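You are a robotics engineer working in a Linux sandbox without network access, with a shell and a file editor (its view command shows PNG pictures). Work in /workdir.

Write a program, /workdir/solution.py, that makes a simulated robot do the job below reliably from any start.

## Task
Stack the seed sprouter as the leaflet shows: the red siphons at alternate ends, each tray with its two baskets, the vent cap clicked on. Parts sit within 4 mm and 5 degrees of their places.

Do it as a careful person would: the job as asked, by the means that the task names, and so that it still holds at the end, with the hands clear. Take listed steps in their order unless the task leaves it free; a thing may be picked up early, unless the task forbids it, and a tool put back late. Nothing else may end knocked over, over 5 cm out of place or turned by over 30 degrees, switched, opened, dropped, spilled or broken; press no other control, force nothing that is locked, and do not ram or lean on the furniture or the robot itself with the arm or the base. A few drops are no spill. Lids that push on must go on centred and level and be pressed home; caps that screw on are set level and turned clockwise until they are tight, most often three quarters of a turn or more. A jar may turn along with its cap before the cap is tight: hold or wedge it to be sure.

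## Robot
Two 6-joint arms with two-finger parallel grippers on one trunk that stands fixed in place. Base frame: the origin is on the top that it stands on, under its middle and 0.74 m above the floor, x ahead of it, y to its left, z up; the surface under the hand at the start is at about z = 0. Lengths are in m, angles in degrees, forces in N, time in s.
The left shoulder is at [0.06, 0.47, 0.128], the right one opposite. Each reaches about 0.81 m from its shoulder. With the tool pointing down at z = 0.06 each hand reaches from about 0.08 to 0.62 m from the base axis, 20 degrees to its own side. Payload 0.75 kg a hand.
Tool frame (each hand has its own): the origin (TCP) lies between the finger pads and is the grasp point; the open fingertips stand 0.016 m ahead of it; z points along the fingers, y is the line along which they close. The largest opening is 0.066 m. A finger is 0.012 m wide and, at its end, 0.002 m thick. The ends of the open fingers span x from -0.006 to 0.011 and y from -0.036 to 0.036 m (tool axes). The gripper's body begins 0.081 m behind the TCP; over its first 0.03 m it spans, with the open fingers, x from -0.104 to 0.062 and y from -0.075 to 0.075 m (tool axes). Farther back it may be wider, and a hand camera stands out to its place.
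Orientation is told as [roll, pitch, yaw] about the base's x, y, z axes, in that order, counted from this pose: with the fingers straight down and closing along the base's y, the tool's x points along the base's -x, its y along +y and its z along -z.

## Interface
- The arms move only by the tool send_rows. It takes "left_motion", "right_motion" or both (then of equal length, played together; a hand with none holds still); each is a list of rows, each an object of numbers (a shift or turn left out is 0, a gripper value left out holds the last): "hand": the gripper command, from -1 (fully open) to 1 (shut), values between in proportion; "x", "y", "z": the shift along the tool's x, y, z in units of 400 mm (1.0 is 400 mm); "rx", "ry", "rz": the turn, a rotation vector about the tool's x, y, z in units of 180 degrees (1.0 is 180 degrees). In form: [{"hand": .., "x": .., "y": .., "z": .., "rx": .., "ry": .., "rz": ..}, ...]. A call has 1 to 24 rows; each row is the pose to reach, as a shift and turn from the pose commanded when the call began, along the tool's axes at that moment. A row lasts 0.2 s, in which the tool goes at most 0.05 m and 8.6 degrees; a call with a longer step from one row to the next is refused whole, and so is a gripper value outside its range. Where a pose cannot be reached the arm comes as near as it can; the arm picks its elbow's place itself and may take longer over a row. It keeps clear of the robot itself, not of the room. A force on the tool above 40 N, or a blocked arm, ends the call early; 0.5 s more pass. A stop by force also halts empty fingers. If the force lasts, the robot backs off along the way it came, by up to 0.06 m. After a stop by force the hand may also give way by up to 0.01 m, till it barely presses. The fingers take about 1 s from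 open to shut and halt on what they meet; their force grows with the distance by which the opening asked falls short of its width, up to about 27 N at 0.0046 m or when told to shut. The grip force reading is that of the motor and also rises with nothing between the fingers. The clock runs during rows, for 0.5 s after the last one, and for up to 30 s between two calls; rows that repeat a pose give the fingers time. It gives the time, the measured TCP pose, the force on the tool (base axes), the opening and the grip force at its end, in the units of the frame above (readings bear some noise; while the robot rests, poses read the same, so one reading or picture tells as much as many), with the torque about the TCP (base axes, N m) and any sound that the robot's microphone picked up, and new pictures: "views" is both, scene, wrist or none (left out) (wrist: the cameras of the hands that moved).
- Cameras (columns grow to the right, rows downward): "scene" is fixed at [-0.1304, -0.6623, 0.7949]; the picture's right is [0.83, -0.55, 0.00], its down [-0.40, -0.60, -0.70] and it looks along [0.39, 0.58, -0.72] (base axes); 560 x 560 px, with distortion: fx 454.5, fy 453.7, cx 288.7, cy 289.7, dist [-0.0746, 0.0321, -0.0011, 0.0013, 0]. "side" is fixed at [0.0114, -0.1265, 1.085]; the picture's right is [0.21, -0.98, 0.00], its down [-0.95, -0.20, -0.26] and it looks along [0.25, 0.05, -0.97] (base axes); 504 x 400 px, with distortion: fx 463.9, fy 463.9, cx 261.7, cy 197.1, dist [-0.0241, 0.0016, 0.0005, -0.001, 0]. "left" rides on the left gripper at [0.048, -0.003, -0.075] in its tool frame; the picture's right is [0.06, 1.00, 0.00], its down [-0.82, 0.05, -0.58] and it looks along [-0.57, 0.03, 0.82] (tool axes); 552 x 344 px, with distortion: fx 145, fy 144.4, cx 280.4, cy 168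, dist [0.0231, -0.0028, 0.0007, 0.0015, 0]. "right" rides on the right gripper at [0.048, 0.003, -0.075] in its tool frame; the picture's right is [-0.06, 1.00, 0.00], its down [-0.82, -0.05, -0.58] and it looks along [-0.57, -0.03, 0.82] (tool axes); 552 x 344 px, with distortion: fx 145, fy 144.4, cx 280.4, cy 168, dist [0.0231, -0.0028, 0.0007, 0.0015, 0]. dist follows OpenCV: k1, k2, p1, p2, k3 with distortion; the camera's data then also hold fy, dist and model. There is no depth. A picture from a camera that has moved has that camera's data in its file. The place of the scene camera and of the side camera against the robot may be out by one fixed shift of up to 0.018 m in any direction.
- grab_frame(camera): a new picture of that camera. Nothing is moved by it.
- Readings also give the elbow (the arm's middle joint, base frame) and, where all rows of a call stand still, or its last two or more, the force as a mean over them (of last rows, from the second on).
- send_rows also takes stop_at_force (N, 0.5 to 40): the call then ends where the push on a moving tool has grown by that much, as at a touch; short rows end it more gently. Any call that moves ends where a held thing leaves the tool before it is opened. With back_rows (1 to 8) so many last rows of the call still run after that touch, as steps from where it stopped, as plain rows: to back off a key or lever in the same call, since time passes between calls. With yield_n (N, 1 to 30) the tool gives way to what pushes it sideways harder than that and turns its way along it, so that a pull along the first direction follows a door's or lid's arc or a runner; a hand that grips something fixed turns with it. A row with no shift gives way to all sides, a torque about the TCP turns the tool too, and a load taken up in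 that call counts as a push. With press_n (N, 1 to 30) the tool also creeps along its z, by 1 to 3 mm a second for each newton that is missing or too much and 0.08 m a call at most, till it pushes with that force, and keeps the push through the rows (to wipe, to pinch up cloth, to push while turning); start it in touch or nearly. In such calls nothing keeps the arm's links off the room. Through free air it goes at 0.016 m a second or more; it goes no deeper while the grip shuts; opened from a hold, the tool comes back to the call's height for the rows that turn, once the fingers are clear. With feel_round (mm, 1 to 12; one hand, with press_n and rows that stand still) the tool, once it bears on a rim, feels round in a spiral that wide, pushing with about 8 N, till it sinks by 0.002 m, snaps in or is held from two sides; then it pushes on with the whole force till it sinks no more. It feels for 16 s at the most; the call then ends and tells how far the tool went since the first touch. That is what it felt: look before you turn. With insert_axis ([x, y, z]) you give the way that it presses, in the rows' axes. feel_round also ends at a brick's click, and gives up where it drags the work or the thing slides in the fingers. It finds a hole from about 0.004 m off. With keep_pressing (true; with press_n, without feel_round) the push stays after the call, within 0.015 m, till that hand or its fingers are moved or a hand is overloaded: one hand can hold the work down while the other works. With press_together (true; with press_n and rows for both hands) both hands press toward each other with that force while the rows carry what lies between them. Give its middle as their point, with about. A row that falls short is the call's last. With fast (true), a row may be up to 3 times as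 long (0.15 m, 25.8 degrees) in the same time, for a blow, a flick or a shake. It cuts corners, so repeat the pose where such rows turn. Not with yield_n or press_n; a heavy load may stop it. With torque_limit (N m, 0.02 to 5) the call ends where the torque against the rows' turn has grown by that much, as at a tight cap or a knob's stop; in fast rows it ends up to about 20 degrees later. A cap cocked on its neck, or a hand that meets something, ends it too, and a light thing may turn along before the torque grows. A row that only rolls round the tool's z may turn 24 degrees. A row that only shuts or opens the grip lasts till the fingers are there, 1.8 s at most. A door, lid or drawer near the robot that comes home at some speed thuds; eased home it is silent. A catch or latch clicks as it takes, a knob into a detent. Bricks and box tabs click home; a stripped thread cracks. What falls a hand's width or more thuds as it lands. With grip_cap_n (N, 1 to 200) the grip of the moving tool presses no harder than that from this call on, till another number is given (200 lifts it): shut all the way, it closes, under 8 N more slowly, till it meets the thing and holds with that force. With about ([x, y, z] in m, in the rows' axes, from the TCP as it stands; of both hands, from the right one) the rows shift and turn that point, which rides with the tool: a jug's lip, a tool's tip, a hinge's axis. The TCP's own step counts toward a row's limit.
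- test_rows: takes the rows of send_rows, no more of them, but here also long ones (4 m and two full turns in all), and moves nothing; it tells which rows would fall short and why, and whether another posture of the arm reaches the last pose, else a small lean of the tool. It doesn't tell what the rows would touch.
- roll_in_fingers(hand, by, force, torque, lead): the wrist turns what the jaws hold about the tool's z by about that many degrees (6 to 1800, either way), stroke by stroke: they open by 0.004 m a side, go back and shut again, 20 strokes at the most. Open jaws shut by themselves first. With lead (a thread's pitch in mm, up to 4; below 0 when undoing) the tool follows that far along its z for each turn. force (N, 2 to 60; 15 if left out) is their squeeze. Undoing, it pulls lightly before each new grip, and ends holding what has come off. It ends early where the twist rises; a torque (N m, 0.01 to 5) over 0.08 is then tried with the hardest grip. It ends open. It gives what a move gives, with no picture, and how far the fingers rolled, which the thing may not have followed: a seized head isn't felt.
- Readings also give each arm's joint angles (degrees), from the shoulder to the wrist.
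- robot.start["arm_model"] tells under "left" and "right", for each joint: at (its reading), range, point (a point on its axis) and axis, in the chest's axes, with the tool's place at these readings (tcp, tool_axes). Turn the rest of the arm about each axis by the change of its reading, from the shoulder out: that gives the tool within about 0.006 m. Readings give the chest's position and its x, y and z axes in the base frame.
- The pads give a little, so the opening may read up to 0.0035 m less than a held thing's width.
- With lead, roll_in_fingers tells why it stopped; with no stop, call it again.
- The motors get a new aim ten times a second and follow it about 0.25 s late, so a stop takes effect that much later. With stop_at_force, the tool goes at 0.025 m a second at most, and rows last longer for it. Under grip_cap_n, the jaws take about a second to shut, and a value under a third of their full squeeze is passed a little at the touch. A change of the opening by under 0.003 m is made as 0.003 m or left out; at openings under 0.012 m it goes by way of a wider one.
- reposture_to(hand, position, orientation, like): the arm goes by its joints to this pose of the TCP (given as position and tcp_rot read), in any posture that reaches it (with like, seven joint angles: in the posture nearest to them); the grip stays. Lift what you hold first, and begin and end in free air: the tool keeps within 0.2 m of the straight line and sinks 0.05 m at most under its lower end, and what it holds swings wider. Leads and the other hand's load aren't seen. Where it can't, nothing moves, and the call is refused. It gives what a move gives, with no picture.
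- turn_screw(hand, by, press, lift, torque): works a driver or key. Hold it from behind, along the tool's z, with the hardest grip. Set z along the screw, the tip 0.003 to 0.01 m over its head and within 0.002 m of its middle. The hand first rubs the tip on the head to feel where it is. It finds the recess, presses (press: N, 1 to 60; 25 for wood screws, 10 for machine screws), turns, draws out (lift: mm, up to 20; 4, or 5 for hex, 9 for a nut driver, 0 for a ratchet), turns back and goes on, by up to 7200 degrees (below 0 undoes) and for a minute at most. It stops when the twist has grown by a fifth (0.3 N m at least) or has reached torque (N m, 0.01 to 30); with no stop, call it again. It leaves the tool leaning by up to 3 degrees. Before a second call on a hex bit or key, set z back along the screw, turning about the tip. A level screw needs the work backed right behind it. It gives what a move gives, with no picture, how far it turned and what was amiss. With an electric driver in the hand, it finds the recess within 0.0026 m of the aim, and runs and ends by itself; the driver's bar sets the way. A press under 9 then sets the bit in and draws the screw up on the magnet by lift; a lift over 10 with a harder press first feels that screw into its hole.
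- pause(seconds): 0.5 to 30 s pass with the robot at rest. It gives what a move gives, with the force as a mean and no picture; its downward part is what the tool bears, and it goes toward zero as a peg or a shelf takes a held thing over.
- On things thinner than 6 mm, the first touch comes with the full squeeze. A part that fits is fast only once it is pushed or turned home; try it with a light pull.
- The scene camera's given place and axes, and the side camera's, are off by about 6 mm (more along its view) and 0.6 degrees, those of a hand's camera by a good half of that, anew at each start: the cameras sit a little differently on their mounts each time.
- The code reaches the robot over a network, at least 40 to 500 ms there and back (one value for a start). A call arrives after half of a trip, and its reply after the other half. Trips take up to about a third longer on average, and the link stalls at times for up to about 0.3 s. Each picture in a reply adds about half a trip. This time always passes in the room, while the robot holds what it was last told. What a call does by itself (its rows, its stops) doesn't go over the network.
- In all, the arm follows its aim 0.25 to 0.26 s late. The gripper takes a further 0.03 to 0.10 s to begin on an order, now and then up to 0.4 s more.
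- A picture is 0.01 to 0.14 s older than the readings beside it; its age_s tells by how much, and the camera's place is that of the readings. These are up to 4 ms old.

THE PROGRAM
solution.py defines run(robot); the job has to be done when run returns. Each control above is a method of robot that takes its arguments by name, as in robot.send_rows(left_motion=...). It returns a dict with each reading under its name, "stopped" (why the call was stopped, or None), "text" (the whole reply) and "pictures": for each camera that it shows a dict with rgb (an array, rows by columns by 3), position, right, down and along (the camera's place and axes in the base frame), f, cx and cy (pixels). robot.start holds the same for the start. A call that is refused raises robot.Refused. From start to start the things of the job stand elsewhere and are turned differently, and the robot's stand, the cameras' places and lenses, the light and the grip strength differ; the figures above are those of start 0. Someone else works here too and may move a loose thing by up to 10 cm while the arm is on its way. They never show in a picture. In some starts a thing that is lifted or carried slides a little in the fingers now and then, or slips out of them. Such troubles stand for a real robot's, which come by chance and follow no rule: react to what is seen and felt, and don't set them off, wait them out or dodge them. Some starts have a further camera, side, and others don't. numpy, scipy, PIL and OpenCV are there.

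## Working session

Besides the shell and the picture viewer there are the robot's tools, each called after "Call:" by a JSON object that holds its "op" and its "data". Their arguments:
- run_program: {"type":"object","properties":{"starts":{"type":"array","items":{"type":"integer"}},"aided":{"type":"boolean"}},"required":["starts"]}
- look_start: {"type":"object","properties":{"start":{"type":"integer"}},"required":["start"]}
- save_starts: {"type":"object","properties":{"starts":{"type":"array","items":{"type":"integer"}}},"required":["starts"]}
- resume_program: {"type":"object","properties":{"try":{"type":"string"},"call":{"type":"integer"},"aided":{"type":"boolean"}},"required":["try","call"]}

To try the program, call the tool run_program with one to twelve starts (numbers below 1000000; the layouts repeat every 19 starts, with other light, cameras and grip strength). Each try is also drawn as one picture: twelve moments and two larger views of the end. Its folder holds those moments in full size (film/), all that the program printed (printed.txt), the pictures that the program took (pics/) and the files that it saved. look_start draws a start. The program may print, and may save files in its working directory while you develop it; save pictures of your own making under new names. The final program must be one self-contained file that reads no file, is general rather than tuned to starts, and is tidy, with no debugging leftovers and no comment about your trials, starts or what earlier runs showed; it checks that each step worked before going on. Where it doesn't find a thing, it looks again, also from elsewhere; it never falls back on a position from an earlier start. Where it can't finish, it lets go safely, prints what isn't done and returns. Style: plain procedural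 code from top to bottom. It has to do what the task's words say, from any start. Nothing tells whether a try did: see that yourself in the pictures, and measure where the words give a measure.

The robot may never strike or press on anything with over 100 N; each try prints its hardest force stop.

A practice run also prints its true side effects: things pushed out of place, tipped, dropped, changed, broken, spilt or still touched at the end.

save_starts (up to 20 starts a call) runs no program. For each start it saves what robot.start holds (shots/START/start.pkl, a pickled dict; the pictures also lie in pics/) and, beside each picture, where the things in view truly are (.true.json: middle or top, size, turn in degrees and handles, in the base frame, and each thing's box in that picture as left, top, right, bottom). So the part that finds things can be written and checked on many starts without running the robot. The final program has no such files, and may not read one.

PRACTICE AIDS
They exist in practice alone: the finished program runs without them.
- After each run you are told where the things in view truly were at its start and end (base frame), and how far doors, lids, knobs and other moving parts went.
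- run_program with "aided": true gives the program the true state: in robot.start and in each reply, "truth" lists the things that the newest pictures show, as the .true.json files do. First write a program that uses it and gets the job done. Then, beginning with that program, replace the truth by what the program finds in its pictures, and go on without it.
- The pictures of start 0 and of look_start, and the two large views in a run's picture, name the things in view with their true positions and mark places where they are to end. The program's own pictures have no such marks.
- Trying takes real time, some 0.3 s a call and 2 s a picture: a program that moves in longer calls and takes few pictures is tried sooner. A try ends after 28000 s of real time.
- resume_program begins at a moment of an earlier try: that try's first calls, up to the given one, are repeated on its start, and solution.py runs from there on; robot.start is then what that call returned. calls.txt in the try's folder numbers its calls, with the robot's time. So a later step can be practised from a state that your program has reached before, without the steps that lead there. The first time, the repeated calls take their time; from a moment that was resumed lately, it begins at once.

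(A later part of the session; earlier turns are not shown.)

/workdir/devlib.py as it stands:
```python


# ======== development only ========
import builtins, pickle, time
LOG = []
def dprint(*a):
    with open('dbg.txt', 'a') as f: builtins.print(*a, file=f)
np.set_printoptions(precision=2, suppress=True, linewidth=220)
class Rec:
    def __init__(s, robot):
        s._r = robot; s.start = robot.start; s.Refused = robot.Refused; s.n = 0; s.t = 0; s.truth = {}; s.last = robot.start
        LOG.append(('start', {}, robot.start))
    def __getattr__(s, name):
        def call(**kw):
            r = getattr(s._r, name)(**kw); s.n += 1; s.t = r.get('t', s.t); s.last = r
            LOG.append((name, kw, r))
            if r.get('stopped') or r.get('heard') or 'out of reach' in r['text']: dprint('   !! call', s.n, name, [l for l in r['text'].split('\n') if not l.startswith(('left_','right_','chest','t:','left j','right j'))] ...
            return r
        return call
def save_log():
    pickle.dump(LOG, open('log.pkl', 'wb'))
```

View /workdir/tmp/a.png

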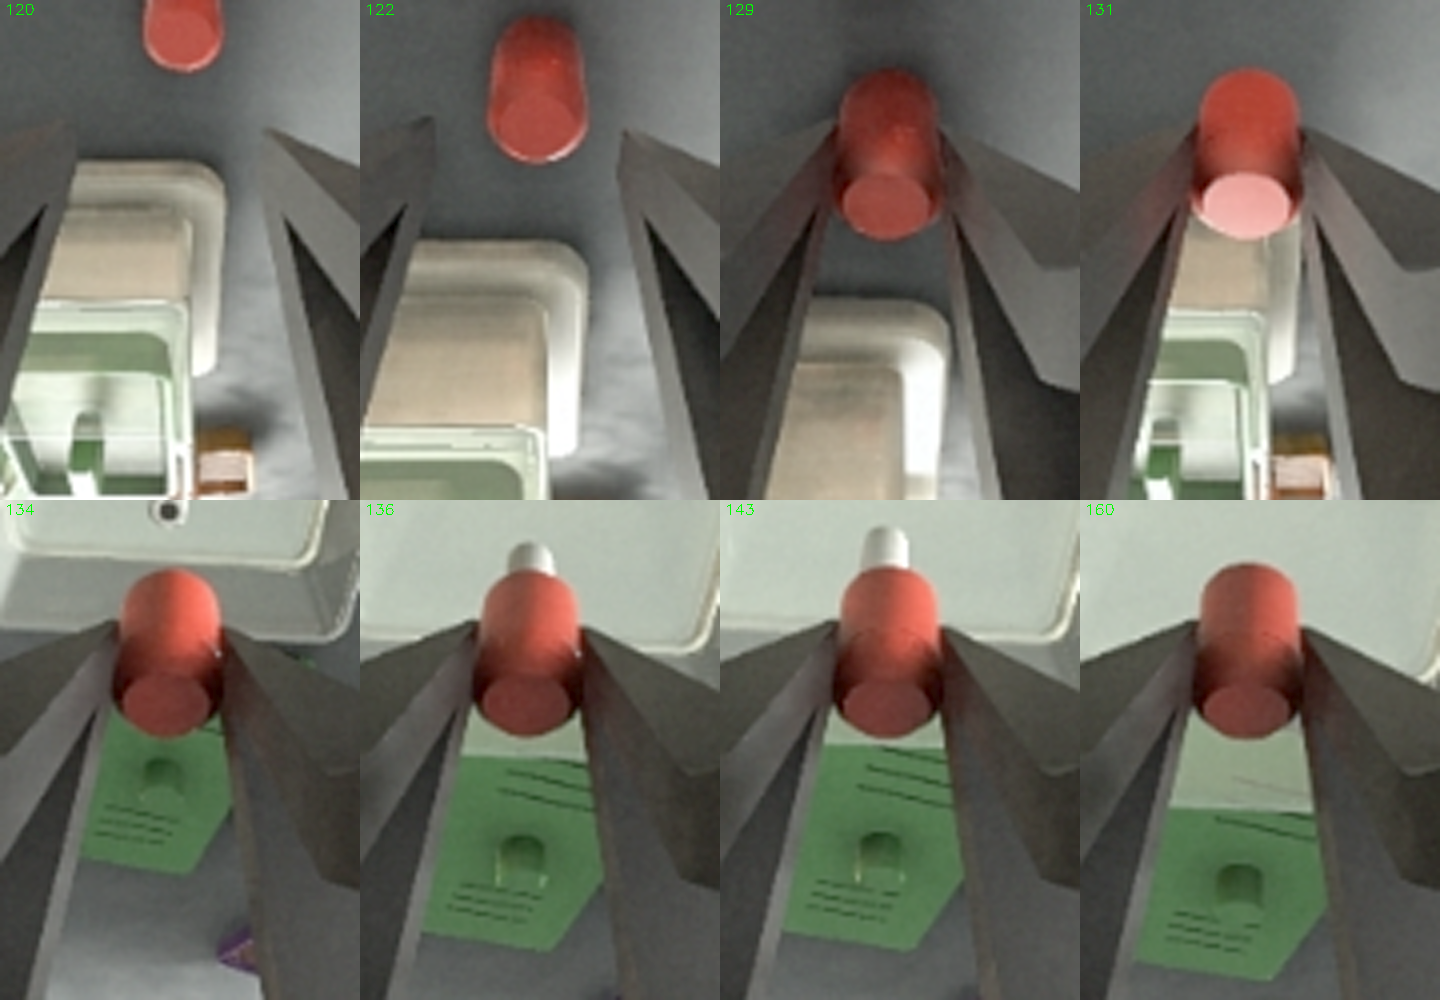

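```bash
cd /workdir && grep -v settle runs/014_start0/dbg.txt | cut -c1-175 | head -120
```

```text
SURVEY [('orange basket', 18, 0), ('green basket', 5, 0), ('green basket', 13, 0), ('orange basket', 14, 0), ('siphon', 9, 0), ('siphon', 11, 0), ('siphon', 11, 0), ('lid', 9,
PICK tray [0.302, 0.247, 0.0] left (90, 0, (0.0), 0) call 40 t 61.4
   look 43 thing 1.00/0.69 base -   TRUE [0.293, 0.247] yaw -90.0 tilt 0 z [0.0, 0.046]
   look 45 thing 0.95/0.65 base -   TRUE [0.293, 0.247] yaw -90.0 tilt 0 z [0.0, 0.046]
   grip 5.1
   look 53 thing 0.95/0.53 base -  SLID[ -0.4   0.4   0.2 |  1.4   0.2  -0.2] TRUE [0.293, 0.247] yaw -90.0 tilt 0 z [0.0, 0.046]
   look 55 thing 0.91/0.44 base -  d[  0.2  -0.2   0.0 | -0.1   0.1  -0.2] TRUE [0.292, 0.248] yaw -91.0 tilt 0 z [0.059, 0.106]
  PLACE on dish call 55
   look 57 thing 0.93/0.27 base 0.92/0.48 rel[  2.4  29.8  58.2 | -0.4   0.6  -0.1] d[  0.1   0.0   0.1 |  0.0   0.2  -0.1] TRUE [0.262, -0.021] yaw -90.0 tilt 2 z [0.104, 0.1
  LOWER nudge [0. 0. 0.]
   look 59 thing 0.92/0.28 base 0.90/0.36 rel[ -1.5   0.8   8.7 |  0.3   0.1  -0.2] d[ -0.4   0.1  -0.2 |  0.1  -0.2  -0.0] TRUE [0.232, -0.018] yaw -91.0 tilt 1 z [0.056, 0.1
   dip 63 rel[ -0.1  -1.1   0.3 | -0.1   0.1   0.0] F [-1.9, 4.5, 1.8]
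   look 64 thing 0.93/0.25 base 0.91/0.34 rel[ -0.1  -0.9   0.3 | -0.1   0.1   0.0] d[ -0.1   0.0  -0.0 |  0.1   0.1   0.0] TRUE [0.23, -0.019] yaw -90.0 tilt 1 z [0.047, 0.09
   look 67 thing 0.96/0.27 base 1.00/0.36 rel[ -0.3  -0.5  -0.6 |  1.1   0.5  -0.1]  TRUE [0.23, -0.019] yaw -90.0 tilt 0 z [0.047, 0.093]
  DONE tray True
PICK green basket [0.456, 0.254, 0.0] left (90, 0, 0, (3.3)) call 67 t 128.8
   look 71 thing 0.00/0.77 base -   TRUE [0.446, 0.252] yaw 113.0 tilt 0 z [0.0, 0.03]
PRINT 71 the green basket is not where it was; trying again
PICK green basket [0.45, 0.113, -0.0] left (90, 0, 0, (3.2)) call 73 t 144.6
   look 76 thing 0.00/0.76 base -   TRUE [0.44, 0.113] yaw -90.0 tilt 0 z [0.0, 0.03]
   FOUND green basket [[0.452, 0.255, 0.0]]
PRINT 76 the green basket is not where it was; trying again
PICK green basket [0.454, 0.253, 0.0] left (90, 0, 0, (3.2)) call 78 t 151.5
   look 81 thing 0.00/0.76 base -   TRUE [0.446, 0.252] yaw 113.0 tilt 0 z [0.0, 0.03]
PRINT 81 the green basket is not where it was; trying again
   look 86 thing 0.00/0.76 base -   TRUE [0.446, 0.252] yaw 113.0 tilt 0 z [0.0, 0.03]
   FOUND green basket [[0.454, 0.249, 0.0]]
PICK green basket [0.454, 0.252, 0.0] left (90, 0, 0, (3.2)) call 86 t 166.0
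   look 90 thing 0.00/0.79 base -   TRUE [0.446, 0.252] yaw 113.0 tilt 0 z [0.0, 0.03]
PRINT 90 the green basket is not where it was; trying again
   look 95 thing 0.00/0.79 base -   TRUE [0.446, 0.252] yaw 113.0 tilt 0 z [0.0, 0.03]
   FOUND green basket [[0.453, 0.254, 0.0]]
PICK green basket [0.454, 0.252, 0.0] left (90, 0, 0, (3.2)) call 95 t 185.8
   look 99 thing 0.00/0.79 base -   TRUE [0.446, 0.252] yaw 113.0 tilt 0 z [0.0, 0.03]
PRINT 99 the green basket is not where it was; trying again
   look 104 thing 0.00/0.79 base -   TRUE [0.446, 0.252] yaw 113.0 tilt 0 z [0.0, 0.03]
   FOUND green basket [[0.454, 0.248, 0.0]]
PICK green basket [0.454, 0.252, 0.0] left (90, 0, 0, (3.2)) call 104 t 205.7
   look 108 thing 0.00/0.79 base -   TRUE [0.446, 0.252] yaw 113.0 tilt 0 z [0.0, 0.03]
PRINT 108 the green basket is not where it was; trying again
   look 113 thing 0.00/0.79 base -   TRUE [0.446, 0.252] yaw 113.0 tilt 0 z [0.0, 0.03]
   look 117 thing 0.00/0.79 base -   TRUE [0.446, 0.252] yaw 113.0 tilt 0 z [0.0, 0.03]
   FOUND green basket [[0.455, 0.251, 0.0], [0.45, 0.111, 0.0]]
PICK green basket [0.457, 0.253, 0.0] left (90, 0, 0, (3.2)) call 117 t 237.1
   look 123 thing 0.00/0.76 base -   TRUE [0.446, 0.252] yaw 113.0 tilt 0 z [0.0, 0.03]
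   FOUND green basket [[0.461, 0.24, 0.0]]
PRINT 123 the green basket is not where it was; trying again
PICK green basket [0.451, 0.113, 0.0] left (90, 0, 0, (3.2)) call 125 t 259.5
   look 128 thing 0.76/0.74 base -   TRUE [0.44, 0.113] yaw -90.0 tilt 0 z [0.0, 0.03]
   look 130 thing 0.84/0.69 base -   TRUE [0.44, 0.113] yaw -90.0 tilt 0 z [0.0, 0.03]
   grip 6.9
   look 133 thing 0.84/0.57 base -  d[  0.5  -0.6   1.3 | -0.7   0.1  -0.4] TRUE [0.44, 0.112] yaw -90.0 tilt 0 z [0.0, 0.03]
   look 135 thing 1.00/0.56 base -  SLID[ -0.2  -1.6   1.0 |  0.8   0.2   0.4] TRUE [0.442, 0.111] yaw -90.0 tilt 0 z [0.06, 0.09]
  PLACE on tray call 135
   look 138 thing 0.98/0.56 base 0.92/0.19 rel[  0.1   1.3  59.6 | -2.9   0.4  -0.0] SLID[ -0.2   0.4  -1.8 | -2.4   0.2  -0.2] TRUE [0.231, 0.038] yaw 90.0 tilt 1 z [0.115, 0
  LOWER nudge [0. 0. 0.]
   look 140 thing 0.98/0.56 base 1.00/0.14 rel[  0.9   0.3  43.1 | -0.3  -0.5  -0.1] d[  0.0   0.0  -0.0 |  0.0  -0.2  -0.0] TRUE [0.23, 0.037] yaw 89.0 tilt 2 z [0.098, 0.131
   dip 143 rel[ -0.4   0.5  27.1 | -0.4   1.0  -0.2] F [-0.6, 3.3, 0.9]
   look 145 thing - base 0.95/0.22 rel[  0.6   1.1  -0.9 |  0.1  -0.4   0.2] d[ -0.0   0.0   0.0 |  0.0   0.0   0.0] TRUE [0.23, 0.037] yaw 90.0 tilt 0 z [0.056, 0.086]
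   look 148 thing 1.00/0.78 base 1.00/0.25 rel[  0.8   0.3  -2.2 | -2.5  -0.2  -0.0]  TRUE [0.23, 0.036] yaw 90.0 tilt 0 z [0.056, 0.086]
  DONE green basket True
PICK green basket [0.455, 0.253, 0.0] left (90, 0, 0, 0) call 148 t 296.9
   look 152 thing 1.00/0.74 base -   TRUE [0.446, 0.252] yaw 113.0 tilt 0 z [0.0, 0.03]
   look 154 thing 1.00/0.67 base -   TRUE [0.446, 0.252] yaw 113.0 tilt 0 z [0.0, 0.03]
   grip 6.9
   look 159 thing 1.00/0.56 base -  SLID[  0.3  -1.1   2.0 | -1.0   0.0  -0.0] TRUE [0.447, 0.25] yaw 113.0 tilt 0 z [0.0, 0.03]
   look 161 thing 1.00/0.56 base -  d[ -0.0   0.0  -0.4 | -0.1   0.1  -0.1] TRUE [0.447, 0.25] yaw 113.0 tilt 0 z [0.059, 0.089]
  PLACE on tray call 161
   look 163 thing 0.83/0.38 base 0.94/0.43 rel[  1.2   1.1  59.4 |  0.1  -1.4   0.2] SLID[  0.6   1.1   0.7 |  0.3  -1.2   0.0] TRUE [0.228, -0.026] yaw 90.0 tilt 0 z [0.113, 
  LOWER nudge [0. 0. 0.]
   look 165 thing 0.89/0.38 base 0.95/0.39 rel[  0.1  -1.2  42.7 | -0.6  -0.6   0.2] d[  0.3  -0.2   0.4 | -0.5  -0.4   0.1] TRUE [0.231, -0.028] yaw 90.0 tilt 1 z [0.097, 0.1
   dip 169 rel[ -0.0  -0.9  24.2 |  0.2  -0.9   0.2] F [-2.9, 10.2, -2.1]
   look 171 thing - base 0.73/0.30 rel[ -0.8  -0.0   1.7 | -0.2   0.2  -0.0] d[  0.0   0.0   0.0 |  0.0  -0.0  -0.0] TRUE [0.23, -0.028] yaw 90.0 tilt 0 z [0.056, 0.086]
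   look 174 thing 0.91/0.71 base 1.00/0.41 rel[ -2.0   0.2   0.4 | -1.1   0.3  -0.4]  TRUE [0.23, -0.028] yaw 90.0 tilt 0 z [0.056, 0.086]
  DONE green basket True
PICK siphon [0.136, 0.027, 0.0] left (0, 8, (0.9), (1.8)) call 174 t 339.1
   look 179 thing 0.81/1.00 base -   TRUE [0.126, 0.028] yaw 156.0 tilt 0 z [0.0, 0.029]
   look 181 thing 0.97/1.00 base -   TRUE [0.126, 0.028] yaw 156.0 tilt 0 z [0.0, 0.029]
   grip 17.9
   look 185 thing 0.93/0.41 base -  d[  0.4  -0.4  -0.4 | -0.4  -0.8  -0.2] TRUE [0.125, 0.028] yaw 156.0 tilt 0 z [0.0, 0.029]
   look 187 thing 1.00/0.43 base -  d[  0.3  -0.2  -0.2 | -0.6  -0.8  -0.1] TRUE [0.126, 0.029] yaw 156.0 tilt 0 z [0.062, 0.091]
  PLACE on tray call 187
   look 190 thing 0.93/0.43 base 1.00/0.34 rel[ -2.6  -2.1  60.6 |  0.3  -0.1   0.1] d[  0.1   0.4  -0.1 |  0.5  -0.2  -0.1] TRUE [0.23, -0.082] yaw 23.0 tilt 1 z [0.115, 0.14
  LOWER nudge [0. 0. 0.]
   look 192 thing 1.00/0.20 base 1.00/0.23 rel[  0.2  -0.0  19.0 | -0.2  -0.4   0.0] d[  0.0   0.0  -0.2 |  0.2  -0.2   0.0] TRUE [0.23, -0.086] yaw 23.0 tilt 1 z [0.074, 0.10
   dip 197 rel[  0.7   2.4  18.3 |  0.6  -0.4  -0.3] F [-4.3, 14.4, 6.7]
   look 198 thing 1.00/0.20 base 1.00/0.23 rel[  0.9   2.4  18.2 |  0.6  -0.2  -0.2] d[  0.1  -0.1  -0.1 |  0.1   0.1   0.1] TRUE [0.231, -0.088] yaw 22.0 tilt 5 z [0.073, 0.1
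   look 200 thing 0.88/0.20 base 1.00/0.25 rel[  0.5   1.9  24.2 |  0.4   0.2  -0.1] d[  0.1   0.1  -0.1 | -0.2   0.2   0.1] TRUE [0.231, -0.087] yaw 22.0 tilt 5 z [0.079, 0.1
  LOWER nudge [1.5 0.  0. ]
   look 202 thing 1.00/0.22 base 1.00/0.23 rel[  0.5  -0.3  19.2 | -0.3   0.2   0.0] d[  0.0  -0.0  -0.1 |  0.0   0.1   0.1] TRUE [0.23, -0.085] yaw 22.0 tilt 5 z [0.074, 0.10
   dip 205 rel[  2.2   2.1  17.5 |  0.6  -0.4   0.1] F [-0.9, -0.4, 10.1]
   look 206 thing 1.00/0.22 base 1.00/0.23 rel[  2.3   2.0  17.6 |  0.7  -0.4  -0.0] d[ -0.0  -0.1   0.0 |  0.1   0.0  -0.1] TRUE [0.23, -0.088] yaw 22.0 tilt 6 z [0.072, 0.10
   look 208 thing 1.00/0.22 base 1.00/0.23 rel[  1.5   0.6  19.4 |  0.3  -0.1  -0.1] d[  0.0  -0.0  -0.0 | -0.0   0.1  -0.0] TRUE [0.23, -0.086] yaw 22.0 tilt 7 z [0.074, 0.10
  LOWER nudge [-1.11  1.01  0.  ]
   look 210 thing 1.00/0.22 base 1.00/0.23 rel[ -3.0   1.8  20.8 |  0.1  -0.0  -0.2] d[ -0.0  -0.0   0.0 |  0.0   0.0  -0.0] TRUE [0.234, -0.084] yaw 22.0 tilt 7 z [0.075, 0.1
   dip 213 rel[ -0.7   2.4  17.9 |  0.6  -0.5  -0.1] F [-4.3, 14.9, 7.2]
   look 214 thing 1.00/0.20 base 1.00/0.23 rel[ -0.6   2.5  17.9 |  0.5  -0.4  -0.2] d[  0.0   0.0   0.0 | -0.0   0.1  -0.1] TRUE [0.233, -0.086] yaw 22.0 tilt 6 z [0.073, 0.1
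   look 216 thing 1.00/0.22 base 1.00/0.24 rel[ -0.1   2.9  22.1 |  0.5  -0.3  -0.3] d[  0.1   0.1  -0.0 | -0.1   0.1   0.0] TRUE [0.233, -0.086] yaw 22.0 tilt 6 z [0.077, 0.1
  LOWER nudge [ 0.13 -1.49  0.  ]
   look 218 thing 1.00/0.22 base 1.00/0.23 rel[  0.4  -2.2  17.4 | -0.1   0.1  -0.4] d[ -0.1  -0.1   0.0 |  0.0   0.0  -0.0] TRUE [0.229, -0.084] yaw 22.0 tilt 7 z [0.072, 0.1
   dip 222 rel[ -0.2  -1.1   5.4 | -0.6   0.7   0.1] F [-2.0, 11.8, 0.5]
   look 224 thing - base 1.00/0.17 rel[  0.2  -0.7   2.9 |  0.5   0.1   0.0] d[ -0.0  -0.0   0.0 | -0.0   0.0   0.0] TRUE [0.23, -0.085] yaw 22.0 tilt 7 z [0.057, 0.089]
   look 227 thing 1.00/1.00 base 1.00/0.39 rel[ -1.7  -1.1   1.3 |  0.2  -0.4   0.1]  TRUE [0.23, -0.083] yaw 20.0 tilt 0 z [0.056, 0.085]
  DONE siphon True
PICK tray [0.08, -0.303, -0.0] right (-90, 0, (0.5), 0) call 227 t 435.4
   look 232 thing 0.95/0.70 base -   TRUE [0.07, -0.303] yaw 175.0 tilt 0 z [0.0, 0.046]
   look 234 thing 0.90/0.63 base -   TRUE [0.07, -0.303] yaw 175.0 tilt 0 z [0.0, 0.046]
   grip 5.1
   look 237 thing 0.81/0.44 base -  SLID[  1.1   1.8  -1.2 |  0.1   0.4   0.0] TRUE [0.069, -0.303] yaw 175.0 tilt 0 z [0.0, 0.046]
   look 239 thing 0.81/0.44 base -  d[  0.6   0.0  -0.1 |  0.1   0.2  -0.0] TRUE [0.071, -0.303] yaw 175.0 tilt 0 z [0.06, 0.106]
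  PLACE on tray call 239
   look 241 thing 0.96/0.28 base 1.00/0.19 rel[ -1.5 -30.1  57.7 | -0.0   0.4  -0.1] d[ -0.3  -0.1   0.1 | -0.1  -0.0   0.0] TRUE [0.261, -0.022] yaw 90.0 tilt 0 z [0.146, 0.1
  LOWER nudge [0. 0. 0.]
   look 243 thing 0.94/0.46 base - rel[  0.3  -0.5   9.5 |  0.2   0.2  -0.3] d[ -0.1  -0.0   0.0 | -0.0  -0.0   0.0] TRUE [0.231, -0.021] yaw 90.0 tilt 0 z [0.098, 0.144]
   dip 246 rel[  0.2  -0.6  -0.3 |  0.2   0.2  -0.2] F [-3.5, -9.2, 6.5]
   look 247 thing 0.97/0.46 base - rel[  0.1  -0.6  -0.3 |  0.2   0.1  -0.1] d[ -0.1  -0.0   0.0 | -0.0  -0.1   0.1] TRUE [0.231, -0.021] yaw 90.0 tilt 0 z [0.088, 0.134]
   look 250 thing 0.99/0.40 base - rel[ -1.0  -1.2  -0.2 |  0.1   0.3  -0.0]  TRUE [0.231, -0.021] yaw 90.0 tilt 0 z [0.088, 0.134]
  DONE tray True
PICK orange basket [0.402, -0.087, -0.0] right (90, 0, 0, (2.9)) call 250 t 476.3
   look 253 thing 0.92/0.78 base -   TRUE [0.393, -0.085] yaw -122.0 tilt 0 z [0.0, 0.03]
```

```bash
cd /workdir && grep -v settle runs/014_start5/dbg.txt | cut -c1-175 | head -88
```

```text
SURVEY [('orange basket', 8, 0), ('green basket', 5, 0), ('siphon', 13, 0), ('orange basket', 9, 0), ('siphon', 8, 0), ('siphon', 10, 0), ('green basket', 10, 0), ('purple bas
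PICK tray [0.173, 0.255, -0.0] left (90, 0, 0, (0.0)) call 40 t 66.3
   look 43 thing 0.06/0.73 base -   TRUE [0.244, 0.317] yaw -148.0 tilt 0 z [0.0, 0.046]
   FOUND tray [[0.231, 0.311, 0.0]]
PRINT 43 the tray is not where it was; trying again
PICK tray [0.235, 0.312, -0.0] left (90, 0, 0, (0.0)) call 45 t 104.8
   look 48 thing 0.12/0.69 base -   TRUE [0.244, 0.317] yaw -148.0 tilt 0 z [0.0, 0.046]
   FOUND tray [[0.245, 0.327, 0.0]]
PRINT 48 the tray is not where it was; trying again
PICK tray [0.245, 0.32, -0.0] left (90, 0, 0, (0.0)) call 50 t 113.9
   look 53 thing 0.92/0.66 base -   TRUE [0.244, 0.317] yaw -148.0 tilt 0 z [0.0, 0.046]
   look 55 thing 1.00/0.57 base -   TRUE [0.244, 0.317] yaw -148.0 tilt 0 z [0.0, 0.046]
   grip 5.0
   look 58 thing 0.77/0.59 base -  SLID[ -1.9   1.9  -0.8 | -0.3   0.3  -0.1] TRUE [0.245, 0.318] yaw -148.0 tilt 0 z [0.0, 0.046]
   look 60 thing 0.77/0.62 base -  d[ -0.2   0.0   0.1 |  0.2  -0.1   0.0] TRUE [0.244, 0.32] yaw -147.0 tilt 0 z [0.059, 0.105]
  PLACE on dish call 60
   look 62 thing 0.92/0.21 base 0.95/0.48 rel[  1.4  29.2  60.3 |  0.1  -0.1   0.2] SLID[  0.1  -0.3   0.2 |  0.2  -0.2   0.1] TRUE [0.358, -0.025] yaw -88.0 tilt 1 z [0.108, 
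  LOWER nudge [0. 0. 0.]
   look 64 thing 1.00/0.28 base 1.00/0.35 rel[ -0.8  -0.7   8.6 | -0.1   0.2   0.1] d[  0.1   0.1   0.0 |  0.0  -0.0  -0.0] TRUE [0.327, -0.024] yaw -88.0 tilt 1 z [0.056, 0.1
   dip 71 rel[ -0.1  -0.1  -1.1 | -0.1   0.3   0.0] F [-1.0, 0.0, 6.7]
   look 72 thing 1.00/0.28 base 1.00/0.40 rel[ -0.0  -0.1  -0.9 | -0.1   0.3   0.1] d[  0.1   0.1   0.1 |  0.1   0.0   0.0] TRUE [0.328, -0.025] yaw -88.0 tilt 1 z [0.047, 0.0
   look 75 thing 1.00/0.27 base 1.00/0.39 rel[ -0.1  -0.1  -0.7 |  0.6   0.8   0.1]  TRUE [0.328, -0.025] yaw -88.0 tilt 0 z [0.047, 0.093]
  DONE tray True
PICK green basket [0.373, 0.371, -0.0] left (90, 0, 0, (3.1)) call 75 t 151.5
   look 78 thing 0.88/0.78 base -   TRUE [0.372, 0.366] yaw 32.0 tilt 0 z [0.0, 0.03]
   look 80 thing 0.98/0.67 base -   TRUE [0.372, 0.366] yaw 32.0 tilt 0 z [0.0, 0.03]
   grip 6.7
   look 83 thing 1.00/0.57 base -  SLID[ -1.0  -0.4   1.2 | -0.2  -0.2   0.2] TRUE [0.372, 0.366] yaw 32.0 tilt 0 z [0.0, 0.03]
   look 85 thing 1.00/0.57 base -  d[  0.2  -0.0  -0.0 |  0.2  -0.4   0.0] TRUE [0.372, 0.366] yaw 32.0 tilt 0 z [0.059, 0.089]
  PLACE on tray call 85
   look 88 thing 1.00/0.58 base 1.00/0.18 rel[ -0.6   1.0  59.6 | -2.4   0.8  -0.2] SLID[ -0.5   0.3  -1.5 | -2.0   0.4  -0.1] TRUE [0.326, 0.031] yaw -88.0 tilt 1 z [0.116, 0
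  LOWER nudge [0. 0. 0.]
   look 90 thing 1.00/0.58 base 1.00/0.14 rel[  0.3   1.0  41.4 | -0.0   0.3  -0.0] d[ -0.1   0.0  -0.1 | -0.1   0.2   0.0] TRUE [0.326, 0.031] yaw -88.0 tilt 2 z [0.096, 0.13
   dip 93 rel[ -0.4   0.3  26.0 | -0.3   0.8  -0.1] F [-5.4, 9.4, -1.8]
   look 95 thing - base 0.98/0.21 rel[ -0.4   0.8  -1.3 |  0.1  -0.0   0.2] d[  0.0   0.0   0.0 | -0.0  -0.0  -0.0] TRUE [0.325, 0.031] yaw -88.0 tilt 0 z [0.056, 0.086]
   look 98 thing 1.00/0.77 base 1.00/0.27 rel[  0.0  -0.2  -2.9 | -2.0  -0.1  -0.1]  TRUE [0.326, 0.031] yaw -88.0 tilt 0 z [0.056, 0.086]
  DONE green basket True
PICK green basket [0.6, 0.162, -0.0] left (90, -16, (0.3), (0.2)) call 98 t 193.8
   look 102 thing 0.65/0.66 base -   TRUE [0.594, 0.156] yaw -94.0 tilt 0 z [0.0, 0.03]
   look 104 thing 0.75/0.63 base -   TRUE [0.594, 0.156] yaw -94.0 tilt 0 z [0.0, 0.03]
   grip 6.7
   look 108 thing 0.92/0.54 base -  SLID[ -0.8   0.1   2.1 | -3.0   0.4  -0.1] TRUE [0.594, 0.156] yaw -94.0 tilt 0 z [0.0, 0.03]
   look 110 thing 1.00/0.55 base -  SLID[ -0.1  -1.3   0.0 |  2.3   0.3   0.2] TRUE [0.594, 0.158] yaw -94.0 tilt 0 z [0.059, 0.09]
  PLACE on tray call 110
   look 112 thing 0.92/0.41 base 1.00/0.37 rel[  0.4   2.7  59.4 | -1.7   0.1  -0.2] SLID[ -0.0   1.5  -0.6 | -1.7  -0.0   0.0] TRUE [0.327, -0.031] yaw -88.0 tilt 1 z [0.115,
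  LOWER nudge [0. 0. 0.]
   look 114 thing 0.96/0.42 base 0.97/0.40 rel[  1.4   0.4  39.6 | -0.0  -0.7   0.1] d[  0.1  -0.0  -0.0 | -0.1  -0.2   0.0] TRUE [0.33, -0.03] yaw -88.0 tilt 2 z [0.093, 0.12
   dip 118 rel[ -0.9  -0.9  29.4 | -0.2  -0.2   0.1] F [-2.4, 4.9, 1.3]
   look 120 thing - base 1.00/0.45 rel[ -1.6   0.3   0.6 | -0.7   0.5   0.1] d[ -0.0   0.0  -0.0 | -0.0   0.0  -0.0] TRUE [0.33, -0.032] yaw -88.0 tilt 0 z [0.056, 0.086]
   look 123 thing 0.89/0.63 base 1.00/0.56 rel[ -1.8  -0.4  -0.8 | -1.9   0.7  -0.1]  TRUE [0.33, -0.034] yaw -88.0 tilt 0 z [0.056, 0.086]
  DONE green basket True
PICK siphon [0.245, 0.047, 0.0] right (0, 8, (0.4), (1.6)) call 123 t 239.6
   look 129 thing 0.85/1.00 base -   TRUE [0.239, 0.046] yaw -90.0 tilt 0 z [0.0, 0.029]
   look 131 thing 0.94/1.00 base -   TRUE [0.239, 0.046] yaw -90.0 tilt 0 z [0.0, 0.029]
   grip 17.8
   look 138 thing 0.91/0.41 base -  SLID[  1.0  -1.5  -1.3 | -0.6   2.1   0.2] TRUE [0.238, 0.043] yaw -90.0 tilt 0 z [0.0, 0.029]
   look 140 thing 0.91/0.36 base -  SLID[ -3.0   0.1   5.2 |  0.4  -7.3   0.2] TRUE [0.239, 0.044] yaw -90.0 tilt 0 z [0.062, 0.091]
  PLACE on tray call 140
   look 143 thing 1.00/0.36 base 1.00/0.33 rel[  0.4  -1.1  60.0 |  0.3  -1.9  -0.1] d[  0.3   0.4   0.9 |  0.4  -1.6  -0.0] TRUE [0.33, -0.095] yaw -176.0 tilt 5 z [0.109, 0.
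  LOWER nudge [0. 0. 0.]
   look 145 thing 1.00/0.20 base 1.00/0.24 rel[  0.2   1.2  22.5 | -0.0   0.8   0.3] d[  0.3  -0.0  -0.8 | -0.0   0.8   0.1] TRUE [0.333, -0.095] yaw -176.0 tilt 7 z [0.072, 0
   dip 156 rel[ -3.7  -1.2   7.0 | -0.5   0.3  -0.2] F [-4.9, -4.1, 4.1]
   look 158 thing - base 1.00/0.20 rel[ -6.1  -1.0   4.7 |  0.2   0.9   0.1] d[  0.0   0.0   0.0 | -0.0  -0.0   0.0] TRUE [0.331, -0.089] yaw -176.0 tilt 0 z [0.056, 0.085]
   look 160 thing 1.00/0.23 base 1.00/0.24 rel[ -7.0   0.5  23.3 |  0.4   0.4   0.3] d[  0.0   0.0  -0.2 | -0.1  -0.3   0.2] TRUE [0.332, -0.089] yaw -176.0 tilt 0 z [0.075, 0
  LOWER nudge [1.5 0.  0. ]
   look 162 thing 1.00/0.23 base 1.00/0.24 rel[  0.4   1.4  22.7 |  0.1   0.0   0.1] d[  0.0  -0.0  -0.1 | -0.0  -0.1   0.2] TRUE [0.334, -0.096] yaw -177.0 tilt 0 z [0.074, 0
   dip 165 rel[  2.0   1.4  19.9 |  0.4   0.3   0.1] F [-8.3, -11.2, 16.9]
   look 166 thing 1.00/0.19 base 1.00/0.23 rel[  3.1   1.5  22.2 |  0.3   4.4   0.1] SLID[  1.0   0.0   2.3 | -0.1   4.2   0.0] TRUE [0.334, -0.099] yaw -169.0 tilt 17 z [0.07
   look 168 thing 1.00/0.19 base 1.00/0.23 rel[  2.9   1.8  21.0 |  0.0   5.5   0.3] d[ -0.9   0.1   0.4 | -0.1   1.2   0.0] TRUE [0.334, -0.099] yaw -168.0 tilt 18 z [0.07, 0
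  LOWER nudge [-1.11  1.01  0.  ]
   look 170 thing 1.00/0.21 base 1.00/0.22 rel[  1.9   1.2  20.7 | -0.0   0.5   0.2] d[  0.5  -0.1  -0.7 | -0.0   0.6   0.1] TRUE [0.333, -0.097] yaw -168.0 tilt 12 z [0.071, 
   dip 178 rel[ -3.3  -1.0  10.3 | -0.1   0.0   0.5] F [-6.2, -5.9, 8.2]
   look 179 thing 1.00/0.16 base 1.00/0.20 rel[ -4.1  -1.0  10.7 | -0.1   0.5   0.4] d[ -0.7   0.1   0.4 |  0.0   0.5  -0.1] TRUE [0.331, -0.092] yaw -168.0 tilt 12 z [0.061, 
   look 181 thing 1.00/0.19 base 0.02/0.23 rel[ -2.7   0.2  21.6 | -0.0   0.1   0.6] d[ -0.3   0.0   0.2 | -0.0   0.1   0.1] TRUE [0.332, -0.093] yaw -168.0 tilt 11 z [0.072, 
  LOWER nudge [ 0.13 -1.49  0.  ]
   look 183 thing 1.00/0.20 base 0.00/0.20 rel[  1.0  -0.7  18.9 |  0.2  -0.5   0.1] d[ -0.2  -0.0   0.2 | -0.0  -0.0   0.1] TRUE [0.331, -0.097] yaw -168.0 tilt 10 z [0.068, 
   dip 191 rel[ -0.8  -0.8  15.4 |  0.0   0.4   0.1] F [-3.3, -2.2, 14.6]
   look 192 thing 1.00/0.20 base 1.00/0.20 rel[ -4.5  -1.0  15.1 |  0.1  -0.1  -0.3] d[  0.2  -0.0   0.1 |  0.0  -0.6   0.1] TRUE [0.331, -0.095] yaw -168.0 tilt 10 z [0.065, 
   look 194 thing 1.00/0.20 base 0.22/0.21 rel[ -4.1   0.6  22.8 |  0.2  -0.8  -0.3] d[ -0.2  -0.0   0.2 |  0.0  -0.4   0.2] TRUE [0.333, -0.095] yaw -167.0 tilt 7 z [0.073, 0
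  LOWER nudge [0.91 1.19 0.  ]
   look 196 thing 1.00/0.20 base 0.67/0.21 rel[  1.1   3.3  18.5 |  0.0  -0.4  -0.5] d[ -0.0  -0.0   0.0 |  0.0  -0.2   0.1] TRUE [0.334, -0.101] yaw -167.0 tilt 7 z [0.069, 0
   dip 198 rel[  0.6   1.2   9.3 | -0.4  -0.2  -0.0] F [-6.8, -6.9, 9.4]
   look 199 thing - base 0.73/0.20 rel[  0.7   1.1   9.1 | -0.4  -0.1  -0.2] d[  0.0   0.0   0.0 |  0.0   0.0   0.0] TRUE [0.332, -0.1] yaw -166.0 tilt 6 z [0.061, 0.092]
   look 201 thing 1.00/0.18 base 0.16/0.23 rel[  1.9   2.6  22.9 | -0.1  -0.8   0.1] d[ -0.1   0.0   0.2 |  0.0  -0.5   0.1] TRUE [0.333, -0.101] yaw -166.0 tilt 5 z [0.074, 0
PRINT 201 the siphon does not go home; trying again
  PLACE on table call 203
   look 205 thing 1.00/0.36 base - rel[  0.6  -3.1  54.7 | -1.2  -1.8   0.2] SLID[  1.9  -0.4  -0.6 | -0.7  -2.2  -0.2] TRUE [0.393, -0.278] yaw -106.0 tilt 7 z [0.05, 0.082]
  LOWER nudge [0. 0. 0.]
```

```bash
cd /workdir && ls && wc -l src/*.py && cat build.sh && cat src/p1*.py
```

```text
a5.py
ba.py
ba2.py
ba3.py
base0.py
build.sh
dev1.py
devlib.py
devq.py
dump.py
ex1.py
ex2.py
ex3.py
ex4.py
ex5.py
ex6.py
ex7.py
ex8.py
g1.py
g2.py
g3.py
g4.py
g5.py
g6.py
k1.py
kin0.py
lib0.py
m1.py
m2.py
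mont.py
pics
plot0.py
runs
shots
solution.py
src
start0
t1.py
t10.py
t2.py
t3.py
t4.py
t5.py
t6.py
t7.py
t8.py
t9.py
t9b.py
tmp
vis0.py
z1.py
  259 src/p1_geometry.py
  163 src/p2_arm.py
  238 src/p3_vision.py
  213 src/p4_find.py
  232 src/p5_motion.py
  172 src/p6_plan.py
  106 src/p7_look.py
  252 src/p8_task.py
 1635 total
#!/bin/bash
cd /workdir; cat src/p*.py devlib.py "$@" > solution.py; python -m pyflakes solution.py 2>/dev/null; python -c "import ast;ast.parse(open('solution.py').read())"
"""Stack the seed sprouter: three trays with baskets and siphons, the lid and the vent cap.

The hand cameras find the parts by their outlines. One Kalman filter holds the
places of the parts and the errors of both arms, and every picture refines it.
Lengths are in metres and angles in radians; a pose is a 4 x 4 matrix.
"""
import cv2
import numpy as np
from numpy.linalg import inv, norm
from scipy.linalg import block_diag
from scipy.optimize import linear_sum_assignment
from scipy.spatial import ConvexHull
from scipy.spatial.transform import Rotation

MM = 1e-3
DEG = np.pi / 180
X, Y, Z = np.eye(3)


class Trouble(Exception):
    """A step did not work."""


# ---------------------------------------------------------------- poses and shapes

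def pose(shift=(0, 0, 0), turn=(0, 0, 0)):
    T = np.eye(4)
    T[:3, :3] = cv2.Rodrigues(np.array(turn, float))[0]
    T[:3, 3] = shift
    return T


def upright(x, y, z=0.0, yaw=0.0):
    return pose((x, y, z), Z * yaw)


def raised(T, height):
    return pose(Z * height) @ T


def twist(T):
    """The shift and the rotation vector of a pose."""
    return np.r_[T[:3, 3], Rotation.from_matrix(T[:3, :3]).as_rotvec()]


def adjoint(T):
    """Carries a small twist from the frame T into the frame that T is given in."""
    R = T[:3, :3]
    return np.block([[R, np.cross(T[:3, 3], R.T).T], [np.zeros((3, 3)), R]])


def apply(T, points):
    return points @ T[:3, :3].T + T[:3, 3]


def yaw_of(T):
    return np.arctan2(T[1, 0], T[0, 0])


def tilt_of(T):
    return np.arccos(min(T[2, 2], 1.0))


def wrap(angle):
    return (angle + np.pi) % (2 * np.pi) - np.pi


def spread(across, up, tilt, yaw):
    """The covariance of a pose, from deviations in mm and degrees."""
    return np.diag([across * MM, across * MM, up * MM, tilt * DEG, tilt * DEG, yaw * DEG]) ** 2


def ring(length, width, radius, z):
    """A level rectangle with round corners, from measures in mm."""
    points = []
    for k, (sx, sy) in enumerate(((1, 1), (-1, 1), (-1, -1), (1, -1))):
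        for a in np.linspace(k, k + 1, 5) * np.pi / 2:
            points.append((sx * (length / 2 - radius) + radius * np.cos(a),
                           sy * (width / 2 - radius) + radius * np.sin(a), z))
    return np.array(points) * MM


def disc(diameter, z):
    a = np.arange(24) * np.pi / 12
    return np.c_[diameter / 2 * np.cos(a), diameter / 2 * np.sin(a), np.full(24, z)] * MM


def solid(*rings):
    """The convex hull of the rings: corners, face planes, and edges with their two faces."""
    corners = np.vstack(rings)
    hull = ConvexHull(corners)
    planes = hull.equations
    edges = [(face[k - 2], face[k - 1], i, beside[k])
             for i, (face, beside) in enumerate(zip(hull.simplices, hull.neighbors))
             for k in range(3)
             if beside[k] > i and planes[i, :3] @ planes[beside[k], :3] < 1 - 1e-7]
    return dict(corners=corners, planes=planes, edges=np.array(edges),
                faces=np.unique(planes.round(6), axis=0), middle=corners.mean(0))


def outline(shape, eye, step):
    """Points along the outline of a solid seen from eye, with their tangents and normals."""
    front = shape["planes"][:, :3] @ eye + shape["planes"][:, 3] > 0
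    edges = shape["edges"][front[shape["edges"][:, 2]] != front[shape["edges"][:, 3]]]
    first = shape["corners"][edges[:, 0]]
    along = shape["corners"][edges[:, 1]] - first
    length = norm(along, axis=1)
    end = np.cumsum(length)
    s = np.arange(step / 2, length.sum(), step)
    k = np.searchsorted(end, s)
    tangent = along[k] / length[k, None]
    points = first[k] + tangent * (length[k] - end[k] + s)[:, None]
    normal = np.cross(tangent, points - eye)
    normal *= np.sign(((points - shape["middle"]) * normal).sum(1))[:, None]
    return points, tangent, normal / (norm(normal, axis=1)[:, None] + 1e-12)


def silhouette(pieces, eye, step):
    """The outline of a thing that is made of several solids."""
    parts = []
    for piece in pieces:
        points, tangent, normal = outline(piece, eye, step)
        clear = np.ones(len(points), bool)
        for other in pieces:
            if other is not piece:
                clear &= np.isinf(entry(other, eye, points + normal * step / 2))
        parts.append(np.c_[points, tangent, normal][clear])
    return np.hsplit(np.vstack(parts), 3)


def entry(shape, eye, points):
    """Where the rays from eye to the points enter a solid: 1 is at the point, inf is a miss."""
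    faces = shape["faces"]
    slope = (points - eye) @ faces[:, :3].T
    t = -(faces[:, :3] @ eye + faces[:, 3]) / np.where(slope == 0, 1e-12, slope)
    enter = np.where(slope < 0, t, -np.inf).max(1)
    leave = np.where(slope >= 0, t, np.inf).min(1)
    return np.where((enter < leave) & (leave > 0), enter, np.inf)


def distance(shape, points):
    """How far points lie outside a solid, at the least."""
    return (points @ shape["faces"][:, :3].T + shape["faces"][:, 3]).max(-1)


# ---------------------------------------------------------------- the parts

# A part's frame stands at the middle of its foot. A tray's stub is at its +x end.
SHAPES = {
    "dish": [solid(ring(175.8, 91.6, 5.7, 51.3), ring(175.8, 92, 5.7, 6)),
             solid(ring(199.5, 116, 14, 9.2), ring(197, 115.5, 14, 1.8))],
    "tray": [solid(ring(175.4, 91.6, 5.7, 45.5), ring(175.4, 91.6, 5.7, 6), ring(168, 84.5, 3, 0))],
    "lid": [solid(ring(176.4, 92.4, 7, 7), ring(176.4, 92.4, 7, 5), ring(168, 84, 3, 0))],
    "basket": [solid(ring(55, 83, 6, 14.5), ring(53.5, 81.5, 6, 4.5))],
    "siphon": [solid(disc(19, 0), disc(19, 24.5), disc(13.5, 29))],
    "cap": [solid(disc(32, 0), disc(31, 20.5))],
}
BODIES = {
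    "dish": solid(ring(176, 92, 5.5, 52), ring(200, 116, 12, 9), ring(200, 116, 12, 0)),
    "tray": SHAPES["tray"][0],
    "lid": solid(ring(176, 92, 6.5, 7), ring(176, 92, 6.5, 0), disc(22, 27)),
    "basket": solid(ring(55, 83, 6, 14.5), ring(55, 83, 6, 0), ring(6, 25, 1, 30)),
    "siphon": SHAPES["siphon"][0],
    "cap": SHAPES["cap"][0],
    "leaflet": solid(ring(420, 193, 1, 0), ring(420, 4, 1, 265) + Y * 45 * MM),
    "foot": solid(disc(115, 0), disc(110, 110)),
    "pole": solid(disc(50, 100), disc(50, 700) - X * 0.2),
    "turret": solid(disc(200, 0), disc(200, 25), disc(130, 170)),
}
# For the search: length, width and height of a part's upper and lower edge, in mm.
OUTLINES = {
    "dish": ((175.5, 91.5, 51.5), (199, 116, 5)),
    "tray": ((175.5, 91.5, 45.5), (175.5, 91.5, 4)),
    "lid": ((176, 92, 7), (176, 92, 5)),
    "basket": ((55, 83, 14.5), (55, 83, 5)),
    "siphon": ((19, 19, 25), (19, 19, 0)),
    "cap": ((32, 32, 20.5), (32, 32, 0)),
}
ROUND = ("siphon", "cap")
# Each sort of part: its kind, how many there are, the channel in which it stands out
# from the mat, and its tint (red against green, yellow against blue).
SORTS = {
    "lid": ("lid", 1, "green", (-0.41, 0.26)),
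    "orange basket": ("basket", 2, "orange", (0.53, 0.6)),
    "green basket": ("basket", 2, "green", (-0.31, 0.23)),
    "purple basket": ("basket", 2, "purple", (0.33, -0.25)),
    "siphon": ("siphon", 3, "red", (1.2, 0.68)),
    "dish": ("dish", 1, "pale", (0.1, 0.13)),
    "tray": ("tray", 3, "pale", (0.0, 0.03)),
    "vent cap": ("cap", 1, "pale", (0.05, 0.02)),
}
CHANNELS = {
    "pale": (1 / 3, 1 / 3, 1 / 3),
    "green": (-0.5, 1, -0.5),
    "orange": (1, 0, -1),
    "purple": (0.5, -1, 0.5),
    "red": (1, -1, 0),
}

STUB = np.array([65, 0, 24]) * MM

# One finger as convex pieces, in mm: tool x, distance outward from the pad, tool z.
FINGER = [
    [(x, t, z) for xs, ts, z in (((-1.5, 8), (0, 2), 16), ((-16, 18), (6, 25), -36),
                                 ((-20, 18), (7, 25), -59)) for x in xs for t in ts],
    [(x, t, z) for x, z in ((18, -38), (21.5, -43), (24, -49), (23.5, -55), (18, -60))
     for t in (6, 26)],
    [(x, t, z) for x in (-20, 18) for t, z in ((7, -59), (26, -59), (7, -81), (42, -81))],
]


def finger_pieces(width):
    return [(np.array(piece) * MM + Y * width / 2) * (1, side, 1)
            for side in (-1, 1) for piece in FINGER]


# ---------------------------------------------------------------- the filter

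# A node is a dict whose pose "T" is estimated; "at" gives its rows in the covariance.
FILTER = dict(nodes=[], cov=np.zeros((0, 0)))
THINGS = []


def add_node(node, T, cov):
    n = len(FILTER["cov"])
    FILTER["cov"] = np.pad(FILTER["cov"], (0, 6))
    FILTER["nodes"].append(node)
    node["at"] = slice(n, n + 6)
    reset_node(node, T, cov)
    return node


def reset_node(node, T, cov):
    node["T"] = T
    FILTER["cov"][node["at"]] = 0
    FILTER["cov"][:, node["at"]] = 0
    loosen_node(node, cov)


def loosen_node(node, cov):
    FILTER["cov"][node["at"], node["at"]] += cov


def update_filter(jacobian, prior, shift, posterior):
    """Takes in that the twist jacobian @ state, of covariance prior, was found to be shift."""
    gain = np.linalg.solve(prior, jacobian @ FILTER["cov"]).T
    change = gain @ shift
    cov = FILTER["cov"] - gain @ (prior - posterior) @ gain.T
    FILTER["cov"] = (cov + cov.T) / 2
    for node in FILTER["nodes"]:
        node["T"] = node["T"] @ pose(*change[node["at"]].reshape(2, 3))


def narrow_filter(jacobian, cov):
    """Takes in that the twist jacobian @ state is known to within cov."""
    prior = jacobian @ FILTER["cov"] @ jacobian.T
    update_filter(jacobian, prior, np.zeros(len(cov)), inv(inv(prior) + inv(cov)))
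```

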